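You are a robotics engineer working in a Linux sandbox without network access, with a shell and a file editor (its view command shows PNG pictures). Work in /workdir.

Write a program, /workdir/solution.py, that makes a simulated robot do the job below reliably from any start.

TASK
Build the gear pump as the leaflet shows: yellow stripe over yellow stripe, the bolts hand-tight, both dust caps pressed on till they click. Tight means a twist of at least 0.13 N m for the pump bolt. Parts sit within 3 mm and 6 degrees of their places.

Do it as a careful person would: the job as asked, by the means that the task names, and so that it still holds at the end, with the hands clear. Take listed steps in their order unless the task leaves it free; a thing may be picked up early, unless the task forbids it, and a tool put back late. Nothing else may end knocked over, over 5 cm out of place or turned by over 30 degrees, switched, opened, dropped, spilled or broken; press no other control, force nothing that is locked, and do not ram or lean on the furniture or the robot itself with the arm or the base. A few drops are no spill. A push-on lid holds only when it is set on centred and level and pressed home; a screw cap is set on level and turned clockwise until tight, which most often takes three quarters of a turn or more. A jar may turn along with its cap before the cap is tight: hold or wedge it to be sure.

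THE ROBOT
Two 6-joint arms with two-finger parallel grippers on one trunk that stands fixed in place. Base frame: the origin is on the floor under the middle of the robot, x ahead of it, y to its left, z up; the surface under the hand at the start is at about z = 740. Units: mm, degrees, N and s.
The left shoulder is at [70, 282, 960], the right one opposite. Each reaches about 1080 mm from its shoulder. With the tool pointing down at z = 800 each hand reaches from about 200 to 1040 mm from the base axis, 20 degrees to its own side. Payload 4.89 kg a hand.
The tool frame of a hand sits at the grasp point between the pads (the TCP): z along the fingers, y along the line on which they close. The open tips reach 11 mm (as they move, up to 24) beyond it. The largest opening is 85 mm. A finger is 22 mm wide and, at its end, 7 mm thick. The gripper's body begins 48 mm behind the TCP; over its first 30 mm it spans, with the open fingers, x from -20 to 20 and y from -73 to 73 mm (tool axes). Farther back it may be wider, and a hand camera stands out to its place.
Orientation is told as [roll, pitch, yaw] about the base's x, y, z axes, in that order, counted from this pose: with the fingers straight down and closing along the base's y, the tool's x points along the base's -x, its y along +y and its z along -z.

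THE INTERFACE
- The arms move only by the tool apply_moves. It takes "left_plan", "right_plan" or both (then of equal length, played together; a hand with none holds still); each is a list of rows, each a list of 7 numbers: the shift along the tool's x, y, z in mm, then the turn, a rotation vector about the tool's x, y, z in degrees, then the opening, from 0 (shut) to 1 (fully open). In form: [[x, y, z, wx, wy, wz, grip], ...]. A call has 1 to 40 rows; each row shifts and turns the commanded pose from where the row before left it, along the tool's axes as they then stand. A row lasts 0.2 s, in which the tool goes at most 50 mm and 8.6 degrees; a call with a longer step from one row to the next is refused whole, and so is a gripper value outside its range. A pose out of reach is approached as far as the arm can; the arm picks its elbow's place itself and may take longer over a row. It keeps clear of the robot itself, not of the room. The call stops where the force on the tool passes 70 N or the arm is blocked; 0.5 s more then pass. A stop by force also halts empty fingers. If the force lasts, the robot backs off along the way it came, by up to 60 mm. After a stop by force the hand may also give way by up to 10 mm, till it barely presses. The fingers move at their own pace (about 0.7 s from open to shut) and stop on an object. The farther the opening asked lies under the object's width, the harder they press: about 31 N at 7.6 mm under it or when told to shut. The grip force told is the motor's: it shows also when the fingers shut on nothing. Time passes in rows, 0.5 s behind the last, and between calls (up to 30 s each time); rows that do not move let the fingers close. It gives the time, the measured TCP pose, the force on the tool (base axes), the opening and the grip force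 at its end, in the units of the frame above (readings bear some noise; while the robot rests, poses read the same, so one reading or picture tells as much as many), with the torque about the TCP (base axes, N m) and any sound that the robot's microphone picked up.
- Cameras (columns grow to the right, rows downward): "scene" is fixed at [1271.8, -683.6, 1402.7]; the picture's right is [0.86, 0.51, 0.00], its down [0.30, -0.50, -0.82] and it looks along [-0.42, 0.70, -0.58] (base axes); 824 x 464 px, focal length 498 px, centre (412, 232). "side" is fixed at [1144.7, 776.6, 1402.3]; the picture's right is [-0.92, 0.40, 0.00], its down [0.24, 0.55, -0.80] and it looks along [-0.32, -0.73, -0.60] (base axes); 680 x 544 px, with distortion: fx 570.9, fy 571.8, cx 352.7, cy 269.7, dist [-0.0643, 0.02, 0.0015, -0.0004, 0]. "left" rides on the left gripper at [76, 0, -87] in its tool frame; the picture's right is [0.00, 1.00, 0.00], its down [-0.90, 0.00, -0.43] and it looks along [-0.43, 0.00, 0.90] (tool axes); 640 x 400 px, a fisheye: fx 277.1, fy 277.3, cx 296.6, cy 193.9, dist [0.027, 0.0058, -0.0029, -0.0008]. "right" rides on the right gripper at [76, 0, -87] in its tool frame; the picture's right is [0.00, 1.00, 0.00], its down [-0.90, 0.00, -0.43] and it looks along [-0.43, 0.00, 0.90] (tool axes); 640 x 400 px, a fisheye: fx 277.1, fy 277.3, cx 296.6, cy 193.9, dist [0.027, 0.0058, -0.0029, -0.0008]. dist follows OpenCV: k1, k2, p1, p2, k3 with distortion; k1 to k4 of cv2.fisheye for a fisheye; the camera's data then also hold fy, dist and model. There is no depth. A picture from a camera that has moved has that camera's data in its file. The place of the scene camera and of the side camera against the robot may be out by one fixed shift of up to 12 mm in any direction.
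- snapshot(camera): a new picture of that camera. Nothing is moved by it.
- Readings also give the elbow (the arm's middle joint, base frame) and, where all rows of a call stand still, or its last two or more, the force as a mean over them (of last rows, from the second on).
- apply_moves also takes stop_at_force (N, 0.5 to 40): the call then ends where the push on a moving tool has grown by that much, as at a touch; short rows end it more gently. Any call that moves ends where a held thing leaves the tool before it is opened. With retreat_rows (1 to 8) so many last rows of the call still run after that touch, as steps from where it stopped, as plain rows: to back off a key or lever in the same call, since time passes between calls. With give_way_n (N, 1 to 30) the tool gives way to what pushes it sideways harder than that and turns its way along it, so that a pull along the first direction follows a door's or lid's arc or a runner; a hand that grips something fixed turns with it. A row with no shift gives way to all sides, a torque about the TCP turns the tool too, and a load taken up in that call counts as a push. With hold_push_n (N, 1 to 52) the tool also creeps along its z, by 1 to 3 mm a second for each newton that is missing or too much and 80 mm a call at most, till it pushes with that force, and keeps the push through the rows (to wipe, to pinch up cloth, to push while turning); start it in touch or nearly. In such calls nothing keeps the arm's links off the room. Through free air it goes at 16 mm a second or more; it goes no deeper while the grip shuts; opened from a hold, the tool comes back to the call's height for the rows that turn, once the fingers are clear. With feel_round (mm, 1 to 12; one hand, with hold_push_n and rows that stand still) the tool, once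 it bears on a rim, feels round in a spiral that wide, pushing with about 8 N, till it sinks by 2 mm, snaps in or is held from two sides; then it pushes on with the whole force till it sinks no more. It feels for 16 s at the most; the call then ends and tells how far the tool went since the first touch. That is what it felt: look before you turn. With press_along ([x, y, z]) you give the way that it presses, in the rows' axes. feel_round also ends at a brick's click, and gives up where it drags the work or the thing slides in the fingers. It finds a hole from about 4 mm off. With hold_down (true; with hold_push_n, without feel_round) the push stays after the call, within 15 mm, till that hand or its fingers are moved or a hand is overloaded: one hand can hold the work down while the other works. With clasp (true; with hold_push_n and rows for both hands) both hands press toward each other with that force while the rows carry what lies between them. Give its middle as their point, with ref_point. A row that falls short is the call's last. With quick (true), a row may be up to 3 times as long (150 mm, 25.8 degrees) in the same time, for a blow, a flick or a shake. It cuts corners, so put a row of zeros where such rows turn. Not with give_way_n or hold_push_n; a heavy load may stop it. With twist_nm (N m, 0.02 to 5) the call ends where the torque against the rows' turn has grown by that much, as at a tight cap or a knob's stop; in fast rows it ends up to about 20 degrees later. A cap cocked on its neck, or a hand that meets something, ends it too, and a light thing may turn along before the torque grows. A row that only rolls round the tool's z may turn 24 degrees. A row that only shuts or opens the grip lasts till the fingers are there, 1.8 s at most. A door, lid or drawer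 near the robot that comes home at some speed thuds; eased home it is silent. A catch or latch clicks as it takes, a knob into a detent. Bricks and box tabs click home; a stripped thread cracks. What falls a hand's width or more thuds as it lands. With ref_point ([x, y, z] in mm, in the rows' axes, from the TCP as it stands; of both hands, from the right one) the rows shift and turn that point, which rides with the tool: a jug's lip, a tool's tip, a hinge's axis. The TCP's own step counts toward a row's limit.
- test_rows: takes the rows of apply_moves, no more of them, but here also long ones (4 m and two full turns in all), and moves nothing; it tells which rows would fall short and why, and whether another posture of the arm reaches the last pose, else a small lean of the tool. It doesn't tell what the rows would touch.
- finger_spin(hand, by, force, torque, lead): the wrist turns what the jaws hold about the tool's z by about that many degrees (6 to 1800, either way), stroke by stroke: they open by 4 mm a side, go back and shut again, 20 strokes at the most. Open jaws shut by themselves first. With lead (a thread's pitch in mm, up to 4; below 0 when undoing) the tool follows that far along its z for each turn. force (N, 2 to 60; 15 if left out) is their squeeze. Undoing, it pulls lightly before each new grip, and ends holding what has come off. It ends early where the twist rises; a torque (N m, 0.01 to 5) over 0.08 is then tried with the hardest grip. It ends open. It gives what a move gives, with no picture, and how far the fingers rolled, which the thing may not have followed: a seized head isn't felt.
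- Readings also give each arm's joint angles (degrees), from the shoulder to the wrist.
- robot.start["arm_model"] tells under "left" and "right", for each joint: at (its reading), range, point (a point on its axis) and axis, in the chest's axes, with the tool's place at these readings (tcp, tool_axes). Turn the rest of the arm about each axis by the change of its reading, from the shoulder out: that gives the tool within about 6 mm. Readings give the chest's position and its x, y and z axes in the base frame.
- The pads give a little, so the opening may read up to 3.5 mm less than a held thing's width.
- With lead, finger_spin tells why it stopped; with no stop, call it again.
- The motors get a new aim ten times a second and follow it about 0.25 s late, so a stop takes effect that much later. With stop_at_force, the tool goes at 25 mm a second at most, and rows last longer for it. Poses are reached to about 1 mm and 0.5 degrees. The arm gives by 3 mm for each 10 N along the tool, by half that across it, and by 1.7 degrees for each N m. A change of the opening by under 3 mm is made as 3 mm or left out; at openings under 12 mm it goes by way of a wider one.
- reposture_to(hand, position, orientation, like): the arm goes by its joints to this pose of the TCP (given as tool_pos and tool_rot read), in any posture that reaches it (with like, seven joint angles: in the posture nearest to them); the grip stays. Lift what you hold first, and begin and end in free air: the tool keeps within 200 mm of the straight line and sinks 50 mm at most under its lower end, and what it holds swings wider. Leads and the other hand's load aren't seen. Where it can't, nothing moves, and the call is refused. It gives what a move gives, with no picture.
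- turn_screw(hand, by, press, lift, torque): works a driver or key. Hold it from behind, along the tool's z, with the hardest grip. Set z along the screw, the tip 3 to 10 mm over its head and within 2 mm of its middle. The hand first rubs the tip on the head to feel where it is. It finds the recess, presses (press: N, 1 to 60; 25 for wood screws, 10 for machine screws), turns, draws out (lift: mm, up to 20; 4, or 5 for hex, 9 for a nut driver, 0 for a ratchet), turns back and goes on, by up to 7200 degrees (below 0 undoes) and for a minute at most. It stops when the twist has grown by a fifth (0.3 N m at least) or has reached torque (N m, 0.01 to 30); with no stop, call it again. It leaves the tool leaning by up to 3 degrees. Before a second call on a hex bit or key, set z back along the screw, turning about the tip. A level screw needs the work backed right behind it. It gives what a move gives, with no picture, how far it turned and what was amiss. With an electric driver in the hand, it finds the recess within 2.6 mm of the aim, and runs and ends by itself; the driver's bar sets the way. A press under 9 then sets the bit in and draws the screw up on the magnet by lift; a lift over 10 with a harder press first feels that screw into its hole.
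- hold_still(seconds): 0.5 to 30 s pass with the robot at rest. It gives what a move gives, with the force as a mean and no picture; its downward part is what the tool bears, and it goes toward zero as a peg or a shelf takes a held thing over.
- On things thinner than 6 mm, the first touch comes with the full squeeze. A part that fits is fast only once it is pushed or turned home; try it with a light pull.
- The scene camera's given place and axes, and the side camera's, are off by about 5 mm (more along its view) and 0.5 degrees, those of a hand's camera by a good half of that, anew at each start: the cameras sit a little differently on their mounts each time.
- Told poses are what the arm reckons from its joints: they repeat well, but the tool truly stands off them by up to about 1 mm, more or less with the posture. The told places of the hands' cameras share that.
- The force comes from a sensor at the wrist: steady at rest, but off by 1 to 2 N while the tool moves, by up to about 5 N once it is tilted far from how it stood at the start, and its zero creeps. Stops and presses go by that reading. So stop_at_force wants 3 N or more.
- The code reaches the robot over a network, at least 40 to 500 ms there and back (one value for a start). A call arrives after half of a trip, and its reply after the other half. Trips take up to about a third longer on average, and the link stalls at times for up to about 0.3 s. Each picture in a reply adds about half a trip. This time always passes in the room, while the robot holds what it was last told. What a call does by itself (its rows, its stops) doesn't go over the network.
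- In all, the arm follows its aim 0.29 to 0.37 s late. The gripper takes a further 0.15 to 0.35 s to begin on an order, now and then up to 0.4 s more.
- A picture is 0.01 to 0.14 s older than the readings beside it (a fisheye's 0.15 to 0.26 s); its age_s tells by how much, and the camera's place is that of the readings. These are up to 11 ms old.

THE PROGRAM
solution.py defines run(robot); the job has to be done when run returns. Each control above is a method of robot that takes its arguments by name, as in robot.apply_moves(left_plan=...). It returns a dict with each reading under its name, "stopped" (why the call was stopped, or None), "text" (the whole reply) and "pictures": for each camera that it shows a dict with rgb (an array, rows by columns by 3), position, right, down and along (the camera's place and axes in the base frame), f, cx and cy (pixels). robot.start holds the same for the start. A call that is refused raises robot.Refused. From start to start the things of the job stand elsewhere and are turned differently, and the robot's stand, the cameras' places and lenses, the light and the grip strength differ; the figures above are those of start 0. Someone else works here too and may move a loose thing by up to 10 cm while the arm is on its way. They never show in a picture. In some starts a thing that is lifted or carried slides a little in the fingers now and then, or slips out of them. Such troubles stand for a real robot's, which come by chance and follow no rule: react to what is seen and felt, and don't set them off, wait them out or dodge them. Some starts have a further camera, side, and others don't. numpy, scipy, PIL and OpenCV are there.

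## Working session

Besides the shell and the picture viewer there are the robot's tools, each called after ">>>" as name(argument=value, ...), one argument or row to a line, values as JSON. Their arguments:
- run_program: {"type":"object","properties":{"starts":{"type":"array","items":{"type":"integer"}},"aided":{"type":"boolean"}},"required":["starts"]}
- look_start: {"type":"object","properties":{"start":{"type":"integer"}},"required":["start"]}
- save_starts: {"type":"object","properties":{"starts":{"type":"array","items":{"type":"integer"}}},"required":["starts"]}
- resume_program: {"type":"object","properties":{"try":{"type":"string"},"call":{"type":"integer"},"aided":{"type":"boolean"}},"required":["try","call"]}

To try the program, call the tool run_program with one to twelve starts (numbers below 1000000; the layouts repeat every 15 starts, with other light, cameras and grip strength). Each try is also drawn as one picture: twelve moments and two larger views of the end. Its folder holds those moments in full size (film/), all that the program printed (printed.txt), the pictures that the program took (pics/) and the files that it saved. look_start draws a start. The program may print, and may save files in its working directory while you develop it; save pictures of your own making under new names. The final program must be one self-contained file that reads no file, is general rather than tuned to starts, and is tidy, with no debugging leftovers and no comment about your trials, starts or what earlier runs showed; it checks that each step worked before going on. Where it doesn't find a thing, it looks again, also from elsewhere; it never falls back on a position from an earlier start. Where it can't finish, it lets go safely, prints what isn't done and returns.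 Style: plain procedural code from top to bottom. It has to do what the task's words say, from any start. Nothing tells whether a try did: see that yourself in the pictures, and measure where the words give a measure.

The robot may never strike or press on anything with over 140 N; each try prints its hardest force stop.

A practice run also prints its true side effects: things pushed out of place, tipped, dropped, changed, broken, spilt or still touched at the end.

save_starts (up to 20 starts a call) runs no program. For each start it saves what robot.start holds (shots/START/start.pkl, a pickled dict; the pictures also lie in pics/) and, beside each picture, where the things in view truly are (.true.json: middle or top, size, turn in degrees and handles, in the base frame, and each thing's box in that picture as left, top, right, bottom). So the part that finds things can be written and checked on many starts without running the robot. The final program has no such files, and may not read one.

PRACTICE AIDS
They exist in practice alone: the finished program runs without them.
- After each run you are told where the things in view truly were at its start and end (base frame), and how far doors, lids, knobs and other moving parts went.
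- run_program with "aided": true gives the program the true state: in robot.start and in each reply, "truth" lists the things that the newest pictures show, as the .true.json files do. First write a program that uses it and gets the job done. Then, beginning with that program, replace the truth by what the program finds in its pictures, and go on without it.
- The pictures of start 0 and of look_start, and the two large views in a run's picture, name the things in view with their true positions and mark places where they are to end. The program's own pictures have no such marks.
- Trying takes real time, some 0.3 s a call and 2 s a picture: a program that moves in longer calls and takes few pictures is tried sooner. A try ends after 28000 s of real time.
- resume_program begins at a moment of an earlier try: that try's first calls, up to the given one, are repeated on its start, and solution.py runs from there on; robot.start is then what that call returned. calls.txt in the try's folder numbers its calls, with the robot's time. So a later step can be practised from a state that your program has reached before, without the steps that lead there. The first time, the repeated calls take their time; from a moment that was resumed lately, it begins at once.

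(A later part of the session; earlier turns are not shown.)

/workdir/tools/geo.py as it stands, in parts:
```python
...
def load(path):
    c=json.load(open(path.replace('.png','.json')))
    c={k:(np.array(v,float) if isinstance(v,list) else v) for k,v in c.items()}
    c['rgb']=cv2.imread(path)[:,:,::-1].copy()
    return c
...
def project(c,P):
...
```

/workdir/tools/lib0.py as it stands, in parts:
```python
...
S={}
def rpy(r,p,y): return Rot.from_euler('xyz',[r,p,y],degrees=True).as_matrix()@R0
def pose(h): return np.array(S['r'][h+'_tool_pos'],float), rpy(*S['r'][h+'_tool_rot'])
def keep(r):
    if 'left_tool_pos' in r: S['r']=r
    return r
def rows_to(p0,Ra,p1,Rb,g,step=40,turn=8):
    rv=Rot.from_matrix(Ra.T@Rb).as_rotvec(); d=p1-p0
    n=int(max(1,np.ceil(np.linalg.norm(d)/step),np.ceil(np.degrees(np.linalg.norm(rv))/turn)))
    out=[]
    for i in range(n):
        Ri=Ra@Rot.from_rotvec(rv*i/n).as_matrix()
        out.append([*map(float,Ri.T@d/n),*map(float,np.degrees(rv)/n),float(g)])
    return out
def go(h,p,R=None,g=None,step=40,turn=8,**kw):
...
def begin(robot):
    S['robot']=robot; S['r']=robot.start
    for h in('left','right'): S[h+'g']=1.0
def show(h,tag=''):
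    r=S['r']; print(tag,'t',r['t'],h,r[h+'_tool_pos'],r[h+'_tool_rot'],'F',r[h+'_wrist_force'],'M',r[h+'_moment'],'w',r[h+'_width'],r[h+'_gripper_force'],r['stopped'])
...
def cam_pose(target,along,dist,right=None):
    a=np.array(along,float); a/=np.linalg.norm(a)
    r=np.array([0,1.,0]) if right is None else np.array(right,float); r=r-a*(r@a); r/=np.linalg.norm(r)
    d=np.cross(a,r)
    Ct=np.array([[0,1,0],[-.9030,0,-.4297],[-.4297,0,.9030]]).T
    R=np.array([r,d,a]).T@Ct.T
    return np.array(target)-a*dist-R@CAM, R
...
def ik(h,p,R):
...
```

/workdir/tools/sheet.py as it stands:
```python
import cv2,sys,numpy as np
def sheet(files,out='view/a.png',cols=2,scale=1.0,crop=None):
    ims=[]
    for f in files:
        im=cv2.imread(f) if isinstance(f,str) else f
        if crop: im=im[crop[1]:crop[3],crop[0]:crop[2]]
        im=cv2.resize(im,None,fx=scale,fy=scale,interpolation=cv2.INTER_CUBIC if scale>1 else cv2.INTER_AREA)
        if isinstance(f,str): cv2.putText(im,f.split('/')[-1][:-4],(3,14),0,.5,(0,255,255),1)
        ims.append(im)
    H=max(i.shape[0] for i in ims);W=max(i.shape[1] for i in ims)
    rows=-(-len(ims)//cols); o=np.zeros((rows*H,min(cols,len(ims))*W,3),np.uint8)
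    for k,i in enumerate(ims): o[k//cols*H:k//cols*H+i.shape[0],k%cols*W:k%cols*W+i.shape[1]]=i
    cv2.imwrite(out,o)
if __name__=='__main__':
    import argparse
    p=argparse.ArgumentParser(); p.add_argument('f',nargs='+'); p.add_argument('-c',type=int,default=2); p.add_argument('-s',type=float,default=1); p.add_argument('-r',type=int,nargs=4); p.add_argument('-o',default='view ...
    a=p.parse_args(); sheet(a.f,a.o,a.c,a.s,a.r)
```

View /workdir/view/a.png

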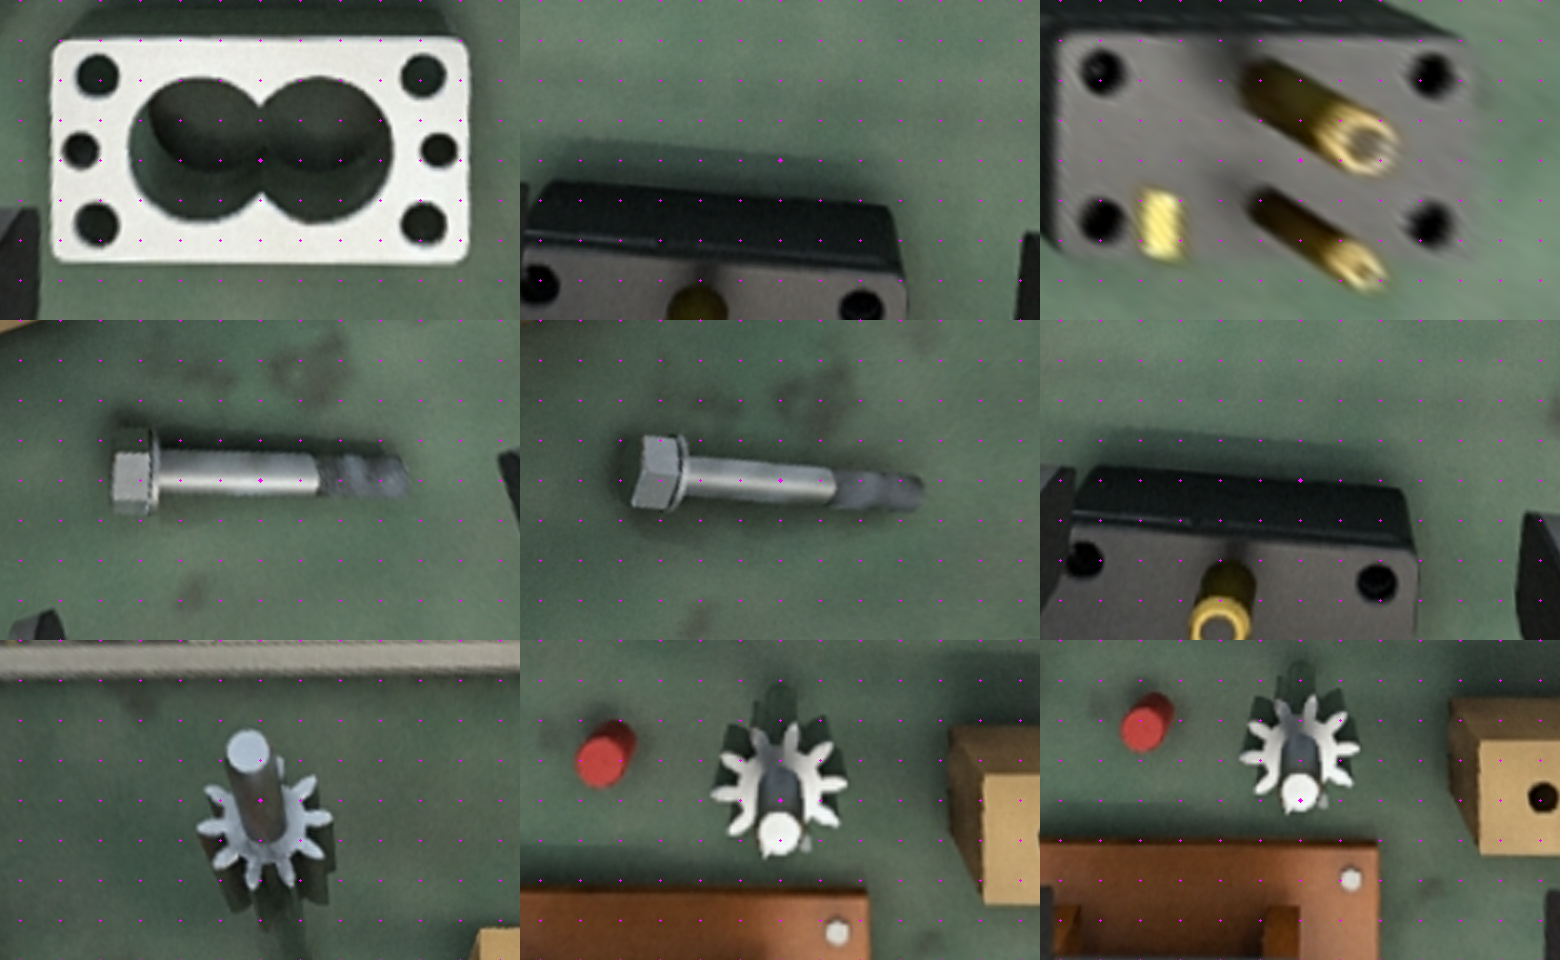

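```bash
cd /workdir
cat > /tmp/main.py <<'E'
def snap(h):
    return S['robot'].snapshot(camera=h)['pictures'][h]
def raw(h,rows,**kw):
    return keep(S['robot'].apply_moves(**{h+'_plan':rows},**kw))
def run(robot):
    begin(robot); h='left'
    for p,yaw in (((640,330,860),0),((700,420,800),40)):
        for k in range(3):
            go(h,p,rpy(0,0,yaw)); show(h,'go')
        raw(h,[[0,0,0,0,0,0,1]]*3); show(h,'zero')
        keep(robot.hold_still(seconds=2)); show(h,'hold')
        for k in range(3): raw(h,[[.3,0,0,0,0,0,1]]); show(h,'x+.3')
        for k in range(2): raw(h,[[-.3,0,0,0,0,0,1]]); show(h,'x-.3')
    for g in (1,.7,.4,.25,.12,0):
        go(h,[640,420,775],rpy(0,0,0),g); raw(h,[[0,0,0,0,0,0,g]]*2); show(h,'above')
        r=raw(h,[[0,0,1.5,0,0,0,g]]*22,stop_at_force=4); show(h,'touch %.2f'%g)
        if g==1: print(r['text'])
        keep(robot.hold_still(seconds=.5)); show(h,'   hold')
        raw(h,[[0,0,1,0,0,0,g]]*2); show(h,'   +2')
        raw(h,[[0,0,-10,0,0,0,g]]); show(h,'   -10')
        snap(h)
    go(h,[640,300,950],rpy(0,0,0),1)
    go(h,[600,100,950],rpy(0,0,0),1)
    p,R=cam_pose(np.array([600,100,1030.]),[0,1,0],260,right=[-1,0,0])
    print(p,ik('right',p,R))
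    go('right',[560,-250,1000],rpy(0,0,90)); go('right',p,R); show('right')
    for yaw,g in ((0,1),(90,1),(90,.3),(90,0),(-90,.7)):
        go(h,[600,100,950],rpy(0,0,0),g)
        go(h,[600,100,950],rpy(0,0,yaw),g); raw(h,[[0,0,0,0,0,0,g]]*2); show(h); snap('right')
E
cat tools/lib0.py /tmp/main.py > solution.py
```

```text
(no output)
```

>>> run_program(
  starts=[13],
)

```text
start 13: the program ran to its end; ended at 131 s after 86 calls; force stops 0; side effects: none; picture: runs/004_start13/film.png
truly, at the start (base frame, mm): bronze bushing middle [774.0, 321.0, 750.0], turned -161.0 degrees; bronze bushing middle [810.0, 244.0, 750.0], turned -59.0 degrees; bronze bushing middle [753.0, 212.0, 750.0], turned 160.0 degrees; bronze bushing middle [706.0, 128.0, 750.0], turned -166.0 degrees; dowel pin middle [950.0, 281.0, 799.0], turned -90.0 degrees; dowel pin middle [950.0, 241.0, 799.0], turned -90.0 degrees; drive gear middle [626.0, 166.0, 790.0], turned 102.0 degrees; idler gear middle [950.0, 331.0, 813.0], turned -90.0 degrees; wear plate middle [864.0, 398.0, 753.0], turned -93.0 degrees; gear housing middle [663.0, 5.0, 751.0], turned 95.0 degrees; pump cover middle [1025.0, -333.0, 761.0], turned -94.0 degrees; blue dust cap middle [735.0, 1.0, 749.0], turned 97.0 degrees; red dust cap middle [759.0, -364.0, 749.0], turned -133.0 degrees; pump bolt middle [822.0, -127.0, 747.0], turned -55.0 degrees; pump bolt middle [829.0, -50.0, 747.0], turned -97.0 degrees; pump bolt middle [864.0, -381.0, 747.0], turned -77.0 degrees
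truly, at the end (base frame, mm): bronze bushing middle [774.0, 321.0, 750.0], turned -161.0 degrees; bronze bushing middle [810.0, 244.0, 750.0], turned -59.0 degrees; bronze bushing middle [753.0, 212.0, 750.0], turned 160.0 degrees; bronze bushing middle [706.0, 128.0, 750.0], turned -166.0 degrees; dowel pin middle [950.0, 281.0, 799.0], turned -90.0 degrees; dowel pin middle [950.0, 241.0, 799.0], turned -90.0 degrees; drive gear middle [626.0, 166.0, 790.0], turned 102.0 degrees; idler gear middle [950.0, 331.0, 813.0], turned -90.0 degrees; wear plate middle [864.0, 398.0, 753.0], turned -93.0 degrees; gear housing middle [663.0, 5.0, 751.0], turned 95.0 degrees; pump cover middle [1025.0, -333.0, 761.0], turned -94.0 degrees; blue dust cap middle [735.0, 1.0, 749.0], turned 97.0 degrees; red dust cap middle [759.0, -364.0, 749.0], turned -133.0 degrees; pump bolt middle [822.0, -127.0, 747.0], turned -55.0 degrees; pump bolt middle [829.0, -50.0, 747.0], turned -97.0 degrees; pump bolt middle [864.0, -381.0, 747.0], turned -77.0 degrees
] [0.0, -0.1, 0.1] F [-0.9, -0.3, 4.7] M [0.04, 0.09, 0.01] w 21.2 0.1 None
   -10 t 67.4 left [639.9, 419.4, 772.3] [-0.1, -0.2, 0.1] F [0.3, -0.8, -0.9] M [0.12, 0.06, -0.02] w 21.2 0.2 None
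above t 70.7 left [639.8, 420.6, 774.7] [-0.1, 0.3, 0.1] F [-0.1, -0.4, -0.4] M [0.05, -0.01, 0.01] w 10.4 0.0 None
touch 0.12 t 73.4 left [639.9, 420.3, 764.5] [-0.1, 0.3, 0.1] F [0.5, -0.4, 0.1] M [0.07, 0.04, 0.01] w 10.4 0.1 stopped in row 10 (left hand): the force on the tool changed by as much as was asked; the commanded pose now lies on the row's line, as far along as the tool got
   hold t 74.6 left [639.9, 420.3, 764.5] [-0.1, 0.3, 0.1] F [0.2, -0.5, -0.2] M [0.07, 0.05, 0.01] w 10.4 0.1 None
   +2 t 75.8 left [639.9, 420.3, 764.4] [-0.1, 0.2, 0.1] F [-1.2, -0.7, 4.4] M [0.09, 0.02, 0.01] w 10.4 0.0 None
   -10 t 76.9 left [639.9, 420.5, 772.4] [-0.1, 0.3, 0.1] F [0.1, 0.1, -0.9] M [-0.01, 0.01, -0.02] w 10.4 0.0 None
above t 80.2 left [639.7, 419.4, 774.5] [-0.1, -0.2, 0.1] F [0.6, 0.1, -0.7] M [-0.01, 0.1, -0.02] w 0.0 31.7 None
touch 0.00 t 82.8 left [639.7, 419.6, 763.9] [-0.1, -0.1, 0.1] F [0.5, -0.7, 0.3] M [0.06, 0.11, 0.02] w 0.0 31.4 stopped in row 10 (left hand): the force on the tool changed by as much as was asked; the commanded pose now lies on the row's line, as far along as the tool got
   hold t 84.1 left [639.7, 419.6, 763.9] [-0.1, -0.2, 0.1] F [0.6, -0.2, -0.5] M [0.03, 0.1, 0.01] w 0.0 31.5 None
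   +2 t 85.3 left [639.7, 419.6, 763.9] [-0.1, -0.1, 0.1] F [-0.3, -0.5, 4.4] M [0.04, 0.19, 0.02] w 0.0 31.2 None
   -10 t 86.3 left [639.7, 419.6, 771.9] [-0.1, -0.2, 0.1] F [0.4, -0.5, -0.8] M [0.08, 0.05, -0.01] w 0.0 31.4 None
[ 600.      -48.7818 1061.2441] (array([  1.9740794 ,  15.68954287, 106.90272511, 126.732686  ,
        25.5191919 , -85.41391294]), np.float64(329.75071482727844))
 t 96.6 right [598.8, -49.3, 1061.6] [-0.3, -64.3, 90.4] F [2.0, -2.2, -0.4] M [0.18, 0.11, 0.38] w 85.2 0.1 None
 t 100.0 left [600.1, 100.3, 950.3] [0.0, -0.1, 0.0] F [0.2, 0.1, -0.4] M [-0.02, 0.03, -0.01] w 85.2 0.0 None
 t 105.9 left [599.4, 100.5, 950.6] [0.0, 0.2, 90.4] F [0.0, -0.2, 0.0] M [0.03, 0.01, 0.0] w 85.2 0.0 None
 t 114.1 left [599.3, 100.0, 949.5] [0.0, 0.2, 90.1] F [0.1, 0.4, 0.7] M [-0.06, 0.02, -0.01] w 26.0 0.0 None
 t 122.1 left [600.5, 99.9, 949.7] [0.0, -0.1, 89.8] F [0.2, -0.8, -0.9] M [0.13, 0.02, 0.01] w 0.0 35.1 None
 t 130.1 left [600.3, 99.6, 949.6] [-0.1, -0.1, -90.3] F [-0.2, -0.4, -0.6] M [0.05, -0.01, 0.0] w 59.2 0.1 None
```

```bash
cd /workdir; cat runs/004*/printed.txt | grep -v '^right_\|^chest\|elbow' | cut -c1-150 | sed 's/ left / /; s/M \[[^]]*\]//'
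```

```text
go t 1.6 [640.0, 330.3, 860.6] [0.0, 0.0, 0.0] F [-0.3, 0.1, 0.1]  w 85.2 0.1 None
go t 2.6 [640.1, 329.5, 859.2] [0.0, 0.0, 0.0] F [0.3, -0.5, 0.0]  w 85.2 0.0 None
go t 3.7 [639.8, 330.7, 860.6] [0.0, 0.0, 0.0] F [0.3, -0.3, -0.6]  w 85.2 0.1 None
zero t 5.2 [639.8, 330.7, 860.5] [0.0, 0.0, 0.0] F [0.0, -0.3, -0.6]  w 85.2 0.0 None
hold t 7.9 [639.8, 330.7, 860.6] [0.0, 0.0, 0.0] F [0.4, -0.4, -0.8]  w 85.2 0.0 None
x+.3 t 9.0 [639.8, 330.7, 860.6] [0.0, 0.0, 0.0] F [0.2, -0.1, -0.6]  w 85.2 0.0 None
x+.3 t 10.0 [639.0, 330.7, 860.7] [0.0, 0.0, 0.0] F [-0.1, -0.1, -0.1]  w 85.2 0.1 None
x+.3 t 11.1 [639.0, 330.7, 860.6] [0.0, 0.0, 0.0] F [-0.1, -0.3, -0.3]  w 85.2 0.1 None
x-.3 t 12.2 [639.0, 330.7, 860.7] [0.0, 0.0, 0.0] F [0.0, -0.2, -0.2]  w 85.2 0.1 None
x-.3 t 13.2 [639.0, 330.7, 860.7] [0.0, 0.0, 0.0] F [0.1, -0.2, -0.4]  w 85.2 0.0 None
go t 15.1 [700.5, 420.0, 799.8] [-0.1, 0.3, 40.1] F [-0.1, -0.3, -0.7]  w 85.2 0.0 None
go t 16.1 [700.5, 419.9, 799.9] [0.3, -0.1, 40.0] F [0.0, -0.7, -0.7]  w 85.2 0.0 None
go t 17.1 [699.5, 419.6, 799.9] [-0.4, -0.3, 40.0] F [0.4, -0.4, -0.6]  w 85.2 0.1 None
zero t 18.6 [699.6, 419.6, 800.1] [-0.4, -0.2, 40.0] F [0.0, -0.3, -0.6]  w 85.2 0.0 None
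hold t 21.3 [699.6, 419.6, 800.1] [-0.4, -0.2, 40.0] F [0.2, -0.5, -0.7]  w 85.2 0.0 None
x+.3 t 22.4 [699.5, 419.6, 800.1] [-0.4, -0.2, 40.0] F [0.0, -0.3, -0.4]  w 85.2 0.0 None
x+.3 t 23.4 [699.5, 419.6, 800.1] [-0.4, -0.2, 40.0] F [0.3, -0.3, -0.4]  w 85.2 0.1 None
x+.3 t 24.5 [698.8, 419.6, 800.1] [-0.4, -0.2, 40.0] F [0.0, -0.8, -0.8]  w 85.2 0.0 None
x-.3 t 25.5 [699.4, 419.7, 799.9] [-0.4, -0.2, 40.0] F [-0.1, -0.1, -0.6]  w 85.2 0.1 None
x-.3 t 26.6 [699.5, 419.7, 799.9] [-0.4, -0.2, 40.0] F [-0.2, -0.3, -0.5]  w 85.2 0.1 None
above t 29.9 [639.8, 420.5, 775.3] [-0.1, -0.1, 0.1] F [-0.3, -0.8, -0.5]  w 85.2 0.1 None
touch 1.00 t 34.5 [639.8, 420.4, 750.7] [0.0, -0.1, 0.1] F [0.3, -0.4, 0.4]  w 85.2 0.0 stopped in row 19 (left hand): the for
t: 34.5
left_tool_pos: [639.8, 420.4, 750.7]
left_tool_rot: [0.0, -0.1, 0.1]
left_wrist_force: [0.3, -0.4, 0.4]
left_moment: [0.07, 0.01, 0.0]
left_width: 85.2
left_gripper_force: 0.0
left_joint angles: [-13.4, 33.9, 0.0, 110.7, 144.7, 90.0, -13.3]
left joints allow a turn about the tool's z of: [160.0, -180.0]
stopped in row 19 (left hand): the force on the tool changed by as much as was asked; the commanded pose now lies on the row's line, as far along as t
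   hold t 35.8 [639.8, 420.4, 750.8] [0.0, -0.1, 0.1] F [0.1, -0.3, 0.1]  w 85.2 0.0 None
   +2 t 37.0 [639.8, 420.4, 750.7] [0.0, -0.1, 0.1] F [-0.9, -0.3, 4.5]  w 85.2 0.2 None
   -10 t 38.1 [639.7, 420.4, 758.7] [-0.1, -0.1, 0.1] F [0.3, 0.3, -0.2]  w 85.2 0.1 None
above t 41.3 [640.0, 419.2, 774.7] [0.4, 0.4, -0.4] F [0.1, -0.1, -0.5]  w 59.2 0.2 None
touch 0.70 t 44.8 [640.3, 419.7, 759.4] [0.3, 0.4, -0.4] F [0.5, -0.2, 0.5]  w 59.2 0.1 stopped in row 14 (left hand): the f
   hold t 46.0 [640.3, 419.6, 759.4] [0.4, 0.4, -0.4] F [0.4, 0.2, 0.0]  w 59.2 0.1 None
   +2 t 47.3 [640.3, 419.6, 759.1] [0.2, 0.3, -0.5] F [-1.2, 0.3, 3.9]  w 59.7 0.2 None
   -10 t 48.3 [640.2, 419.7, 767.2] [0.4, 0.4, -0.4] F [0.3, -0.4, -0.1]  w 59.2 0.0 None
above t 51.6 [640.2, 420.7, 774.8] [-0.1, -0.2, 0.1] F [0.0, 0.2, -1.2]  w 34.3 0.0 None
touch 0.40 t 54.5 [640.4, 420.5, 763.1] [0.0, -0.1, 0.1] F [0.2, -0.1, 0.9]  w 34.3 0.0 stopped in row 10 (left hand): the fo
   hold t 55.8 [640.4, 420.5, 763.1] [-0.1, -0.2, 0.1] F [0.2, 0.0, 0.4]  w 34.3 0.0 None
   +2 t 57.0 [640.4, 420.5, 763.0] [0.0, -0.1, 0.1] F [-1.0, -0.4, 5.4]  w 34.3 0.0 None
   -10 t 58.1 [640.1, 420.5, 771.5] [-0.1, -0.2, 0.1] F [-0.3, 0.0, 0.0]  w 34.3 0.1 None
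above t 61.3 [640.2, 419.6, 774.2] [-0.1, -0.2, 0.1] F [-0.3, -0.3, -0.7]  w 21.2 0.2 None
touch 0.25 t 63.9 [639.7, 419.4, 764.1] [0.0, -0.1, 0.1] F [-0.1, -0.4, 0.1]  w 21.2 0.0 stopped in row 9 (left hand): the fo
   hold t 65.1 [639.7, 419.4, 764.1] [-0.1, -0.2, 0.1] F [-0.1, -0.3, -0.2]  w 21.2 0.0 None
   +2 t 66.3 [639.7, 419.4, 764.1] [0.0, -0.1, 0.1] F [-0.9, -0.3, 4.7]  w 21.2 0.1 None
   -10 t 67.4 [639.9, 419.4, 772.3] [-0.1, -0.2, 0.1] F [0.3, -0.8, -0.9]  w 21.2 0.2 None
above t 70.7 [639.8, 420.6, 774.7] [-0.1, 0.3, 0.1] F [-0.1, -0.4, -0.4]  w 10.4 0.0 None
touch 0.12 t 73.4 [639.9, 420.3, 764.5] [-0.1, 0.3, 0.1] F [0.5, -0.4, 0.1]  w 10.4 0.1 stopped in row 10 (left hand): the fo
   hold t 74.6 [639.9, 420.3, 764.5] [-0.1, 0.3, 0.1] F [0.2, -0.5, -0.2]  w 10.4 0.1 None
   +2 t 75.8 [639.9, 420.3, 764.4] [-0.1, 0.2, 0.1] F [-1.2, -0.7, 4.4]  w 10.4 0.0 None
   -10 t 76.9 [639.9, 420.5, 772.4] [-0.1, 0.3, 0.1] F [0.1, 0.1, -0.9]  w 10.4 0.0 None
above t 80.2 [639.7, 419.4, 774.5] [-0.1, -0.2, 0.1] F [0.6, 0.1, -0.7]  w 0.0 31.7 None
touch 0.00 t 82.8 [639.7, 419.6, 763.9] [-0.1, -0.1, 0.1] F [0.5, -0.7, 0.3]  w 0.0 31.4 stopped in row 10 (left hand): the f
   hold t 84.1 [639.7, 419.6, 763.9] [-0.1, -0.2, 0.1] F [0.6, -0.2, -0.5]  w 0.0 31.5 None
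   +2 t 85.3 [639.7, 419.6, 763.9] [-0.1, -0.1, 0.1] F [-0.3, -0.5, 4.4]  w 0.0 31.2 None
   -10 t 86.3 [639.7, 419.6, 771.9] [-0.1, -0.2, 0.1] F [0.4, -0.5, -0.8]  w 0.0 31.4 None
[ 600.      -48.7818 1061.2441] (array([  1.9740794 ,  15.68954287, 106.90272511, 126.732686  ,
        25.5191919 , -85.41391294]), np.float64(329.75071482727844))
 t 96.6 right [598.8, -49.3, 1061.6] [-0.3, -64.3, 90.4] F [2.0, -2.2, -0.4]  w 85.2 0.1 None
 t 100.0 [600.1, 100.3, 950.3] [0.0, -0.1, 0.0] F [0.2, 0.1, -0.4]  w 85.2 0.0 None
 t 105.9 [599.4, 100.5, 950.6] [0.0, 0.2, 90.4] F [0.0, -0.2, 0.0]  w 85.2 0.0 None
 t 114.1 [599.3, 100.0, 949.5] [0.0, 0.2, 90.1] F [0.1, 0.4, 0.7]  w 26.0 0.0 None
 t 122.1 [600.5, 99.9, 949.7] [0.0, -0.1, 89.8] F [0.2, -0.8, -0.9]  w 0.0 35.1 None
 t 130.1 [600.3, 99.6, 949.6] [-0.1, -0.1, -90.3] F [-0.2, -0.4, -0.6]  w 59.2 0.1 None
```

```bash
cd /workdir/tools; python3 - <<'E'
from geo import *
from sheet import sheet
import glob
f=sorted(glob.glob('../runs/004_start13/pics/*right.png'))[1:]
out=[]
for n in (f[0],f[1],f[2],f[3]):
    c=load(n); res=.6
    a,b=np.meshgrid(np.arange(-170,170,res),np.arange(300,-40,-res))
    uv=project(c,np.stack([600+a,100+0*a,950+b],-1)).astype(np.float32)
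    im=cv2.remap(c['rgb'],uv[...,0],uv[...,1],cv2.INTER_CUBIC)[:,:,::-1]
    im=(255*(im/255.)**.6).astype(np.uint8).copy()
    for i in range(-160,161,20):
        for j in range(-40,300,20):
            cv2.circle(im,(int((i+170)/res),int((300-j)/res)),3 if i==0 and j%100==0 else 1,(255,0,255),-1)
    out.append(im)
sheet(out[:3],out='../view/a.png',cols=3,scale=.95)
E
```

```text
(no output)
```

View /workdir/view/a.png

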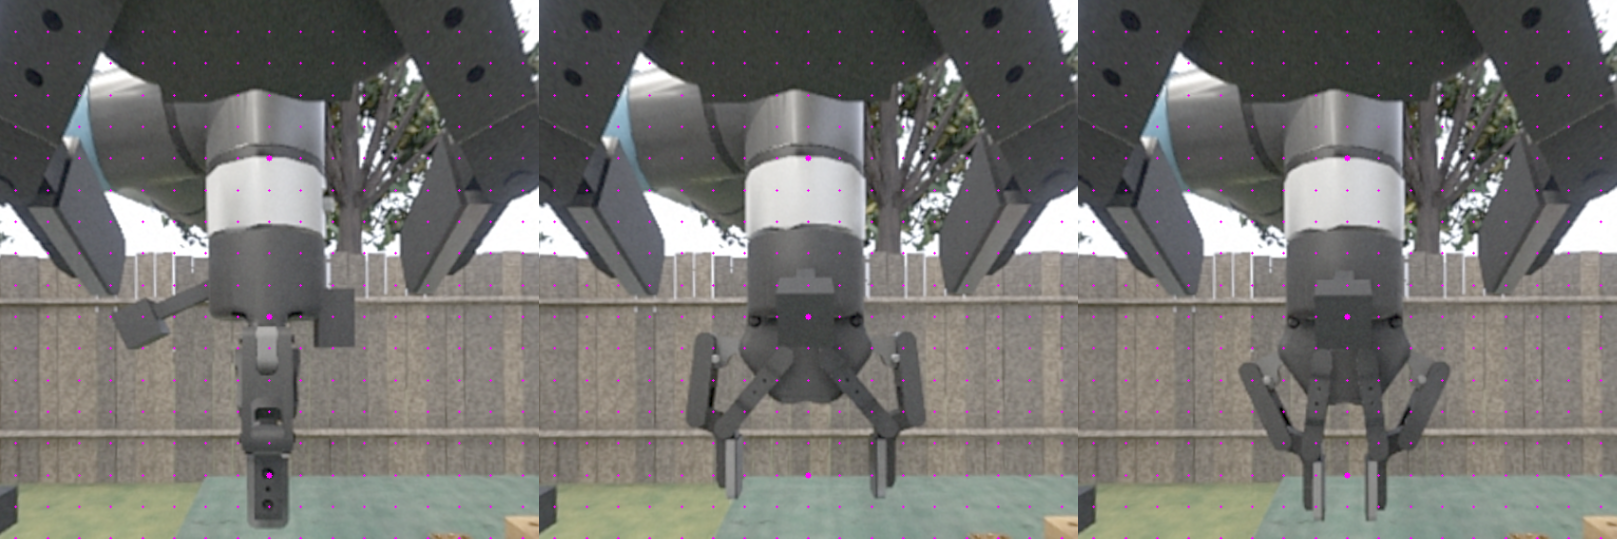

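```bash
cd /workdir
cat > /tmp/main.py <<'E'
def both(pl,Rl,pr,Rr):
    a=pose('left');b=pose('right')
    ra=rows_to(a[0],a[1],np.array(pl,float),Rl,1,45,8.4); rb=rows_to(b[0],b[1],np.array(pr,float),Rr,1,45,8.4)
    n=max(len(ra),len(rb))+1; z=[[0,0,0,0,0,0,1]]
    r=keep(S['robot'].apply_moves(left_plan=ra+z*(n-len(ra)),right_plan=rb+z*(n-len(rb))))
    if r['stopped'] or 'out of reach' in r['text']: print(r['text'])
def run(robot):
    begin(robot); T=[]
    a=pose('left');b=pose('right')
    both([*a[0][:2],1060],a[1],[*b[0][:2],1060],b[1])
    for (x,y,z,p,w) in [(640,430,1060,0,0),(660,140,1060,0,0),(800,140,1040,0,0),(830,420,1040,0,0),(850,400,1030,-12,90),(900,380,1000,-25,170),(870,150,1000,-25,170)]:
        Rl=Rot.from_euler('y',p,degrees=True).as_matrix()@rpy(0,0,-w); Rr=Rot.from_euler('y',p,degrees=True).as_matrix()@rpy(0,0,w)
        both([x,y,z],Rl,[x,-y,z],Rr)
        for h in ('left','right'): T+=robot.snapshot(camera=h)['truth']['things'] if isinstance(robot.start['truth'],dict) else robot.snapshot(camera=h)['truth']
    pickle.dump(T,open('truth.pkl','wb'))
E
cat tools/lib0.py /tmp/main.py > solution.py
```

```text
(no output)
```

>>> run_program(
  starts=[1,5,9],
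  aided=true,
)

```text
start 1: the program ran to its end; ended at 20 s after 22 calls; force stops 0; side effects: none; picture: runs/005_start1/film.png
truly, at the start (base frame, mm): bronze bushing middle [714.0, -25.0, 750.0], turned -63.0 degrees; bronze bushing middle [675.0, -264.0, 750.0], turned -144.0 degrees; bronze bushing middle [971.0, -20.0, 750.0], turned 151.0 degrees; bronze bushing middle [669.0, -82.0, 750.0], turned -86.0 degrees; dowel pin middle [750.0, -181.0, 799.0], turned 90.0 degrees; dowel pin middle [750.0, -141.0, 799.0], turned 90.0 degrees; drive gear middle [911.0, -225.0, 790.0], turned -85.0 degrees; idler gear middle [750.0, -231.0, 813.0], turned 90.0 degrees; wear plate middle [838.0, -290.0, 753.0], turned 90.0 degrees; gear housing middle [1087.0, 161.0, 751.0], turned -118.0 degrees; pump cover middle [963.0, 398.0, 761.0], turned 0.0 degrees; blue dust cap middle [702.0, 229.0, 749.0], turned 68.0 degrees; red dust cap middle [678.0, 186.0, 749.0], turned -62.0 degrees; pump bolt middle [794.0, -45.0, 747.0], turned -177.0 degrees; pump bolt middle [995.0, 43.0, 747.0], turned 132.0 degrees; pump bolt middle [647.0, 271.0, 747.0], turned 156.0 degrees
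truly, at the end (base frame, mm): bronze bushing middle [714.0, -25.0, 750.0], turned -63.0 degrees; bronze bushing middle [675.0, -264.0, 750.0], turned -144.0 degrees; bronze bushing middle [971.0, -20.0, 750.0], turned 151.0 degrees; bronze bushing middle [669.0, -82.0, 750.0], turned -86.0 degrees; dowel pin middle [750.0, -181.0, 799.0], turned 90.0 degrees; dowel pin middle [750.0, -141.0, 799.0], turned 90.0 degrees; drive gear middle [911.0, -225.0, 790.0], turned -85.0 degrees; idler gear middle [750.0, -231.0, 813.0], turned 90.0 degrees; wear plate middle [838.0, -290.0, 753.0], turned 90.0 degrees; gear housing middle [1087.0, 161.0, 751.0], turned -118.0 degrees; pump cover middle [963.0, 398.0, 761.0], turned 0.0 degrees; blue dust cap middle [702.0, 229.0, 749.0], turned 68.0 degrees; red dust cap middle [678.0, 186.0, 749.0], turned -62.0 degrees; pump bolt middle [794.0, -45.0, 747.0], turned -177.0 degrees; pump bolt middle [995.0, 43.0, 747.0], turned 132.0 degrees; pump bolt middle [647.0, 271.0, 747.0], turned 156.0 degrees

start 5: the program ran to its end; ended at 22 s after 22 calls; force stops 0; side effects: none; picture: runs/005_start5/film.png
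truly, at the start (base frame, mm): bronze bushing middle [707.0, 183.0, 750.0], turned -150.0 degrees; bronze bushing middle [719.0, 229.0, 750.0], turned 76.0 degrees; bronze bushing middle [1045.0, 178.0, 750.0], turned 108.0 degrees; bronze bushing middle [888.0, 295.0, 750.0], turned 32.0 degrees; dowel pin middle [950.0, 281.0, 799.0], turned -90.0 degrees; dowel pin middle [950.0, 241.0, 799.0], turned -90.0 degrees; drive gear middle [762.0, 292.0, 790.0], turned -165.0 degrees; idler gear middle [950.0, 331.0, 813.0], turned -90.0 degrees; wear plate middle [862.0, 390.0, 753.0], turned -90.0 degrees; gear housing middle [827.0, -92.0, 751.0], turned 36.0 degrees; pump cover middle [1119.0, -302.0, 761.0], turned -157.0 degrees; blue dust cap middle [664.0, -92.0, 749.0], turned -21.0 degrees; red dust cap middle [848.0, -196.0, 749.0], turned -21.0 degrees; pump bolt middle [841.0, 196.0, 752.0], turned 142.0 degrees; pump bolt middle [924.0, 165.0, 747.0], turned 49.0 degrees; pump bolt middle [706.0, -5.0, 748.0], turned 59.0 degrees
truly, at the end (base frame, mm): bronze bushing middle [707.0, 183.0, 750.0], turned -150.0 degrees; bronze bushing middle [719.0, 229.0, 750.0], turned 76.0 degrees; bronze bushing middle [1045.0, 178.0, 750.0], turned 108.0 degrees; bronze bushing middle [888.0, 295.0, 750.0], turned 32.0 degrees; dowel pin middle [950.0, 281.0, 799.0], turned -90.0 degrees; dowel pin middle [950.0, 241.0, 799.0], turned -90.0 degrees; drive gear middle [762.0, 292.0, 790.0], turned -165.0 degrees; idler gear middle [950.0, 331.0, 813.0], turned -90.0 degrees; wear plate middle [862.0, 390.0, 753.0], turned -90.0 degrees; gear housing middle [827.0, -92.0, 751.0], turned 36.0 degrees; pump cover middle [1119.0, -302.0, 761.0], turned -157.0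 degrees; blue dust cap middle [664.0, -92.0, 749.0], turned -21.0 degrees; red dust cap middle [848.0, -196.0, 749.0], turned -21.0 degrees; pump bolt middle [841.0, 196.0, 752.0], turned 142.0 degrees; pump bolt middle [924.0, 165.0, 747.0], turned 49.0 degrees; pump bolt middle [706.0, -5.0, 748.0], turned 59.0 degrees

start 9: the program ran to its end; ended at 20 s after 22 calls; force stops 0; side effects: none; picture: runs/005_start9/film.png
truly, at the start (base frame, mm): bronze bushing middle [844.0, -91.0, 750.0], turned -172.0 degrees; bronze bushing middle [983.0, -18.0, 750.0], turned 48.0 degrees; bronze bushing middle [599.0, -189.0, 750.0], turned -130.0 degrees; bronze bushing middle [908.0, -103.0, 750.0], turned 59.0 degrees; dowel pin middle [750.0, -131.0, 799.0], turned 90.0 degrees; dowel pin middle [750.0, -91.0, 799.0], turned 90.0 degrees; drive gear middle [851.0, -337.0, 790.0], turned 85.0 degrees; idler gear middle [750.0, -181.0, 813.0], turned 90.0 degrees; wear plate middle [836.0, -232.0, 753.0], turned 94.0 degrees; gear housing middle [986.0, 205.0, 751.0], turned 129.0 degrees; pump cover middle [868.0, 247.0, 761.0], turned -80.0 degrees; blue dust cap middle [699.0, 167.0, 749.0], turned 44.0 degrees; red dust cap middle [707.0, 255.0, 749.0], turned 23.0 degrees; pump bolt middle [878.0, 350.0, 747.0], turned 96.0 degrees; pump bolt middle [681.0, 354.0, 747.0], turned 122.0 degrees; pump bolt middle [994.0, 418.0, 747.0], turned 51.0 degrees
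truly, at the end (base frame, mm): bronze bushing middle [844.0, -91.0, 750.0], turned -172.0 degrees; bronze bushing middle [983.0, -18.0, 750.0], turned 48.0 degrees; bronze bushing middle [599.0, -189.0, 750.0], turned -130.0 degrees; bronze bushing middle [908.0, -103.0, 750.0], turned 59.0 degrees; dowel pin middle [750.0, -131.0, 799.0], turned 90.0 degrees; dowel pin middle [750.0, -91.0, 799.0], turned 90.0 degrees; drive gear middle [851.0, -337.0, 790.0], turned 85.0 degrees; idler gear middle [750.0, -181.0, 813.0], turned 90.0 degrees; wear plate middle [836.0, -232.0, 753.0], turned 94.0 degrees; gear housing middle [986.0, 205.0, 751.0], turned 129.0 degrees; pump cover middle [868.0, 247.0, 761.0], turned -80.0 degrees; blue dust cap middle [699.0, 167.0, 749.0], turned 44.0 degrees; red dust cap middle [707.0, 255.0, 749.0], turned 23.0 degrees; pump bolt middle [878.0, 350.0, 747.0], turned 96.0 degrees; pump bolt middle [681.0, 354.0, 747.0], turned 122.0 degrees; pump bolt middle [994.0, 418.0, 747.0], turned 51.0 degrees
```

```bash
cd /workdir; ls runs; python3 tools/sheet.py $(ls runs/005*/pics/*left.png | tail -7) $(ls runs/005*/pics/*right.png | tail -2) -c 3 -s 0.85
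```

```text
002_start2
003_start0
004_start13
005_start1
005_start5
005_start9
```

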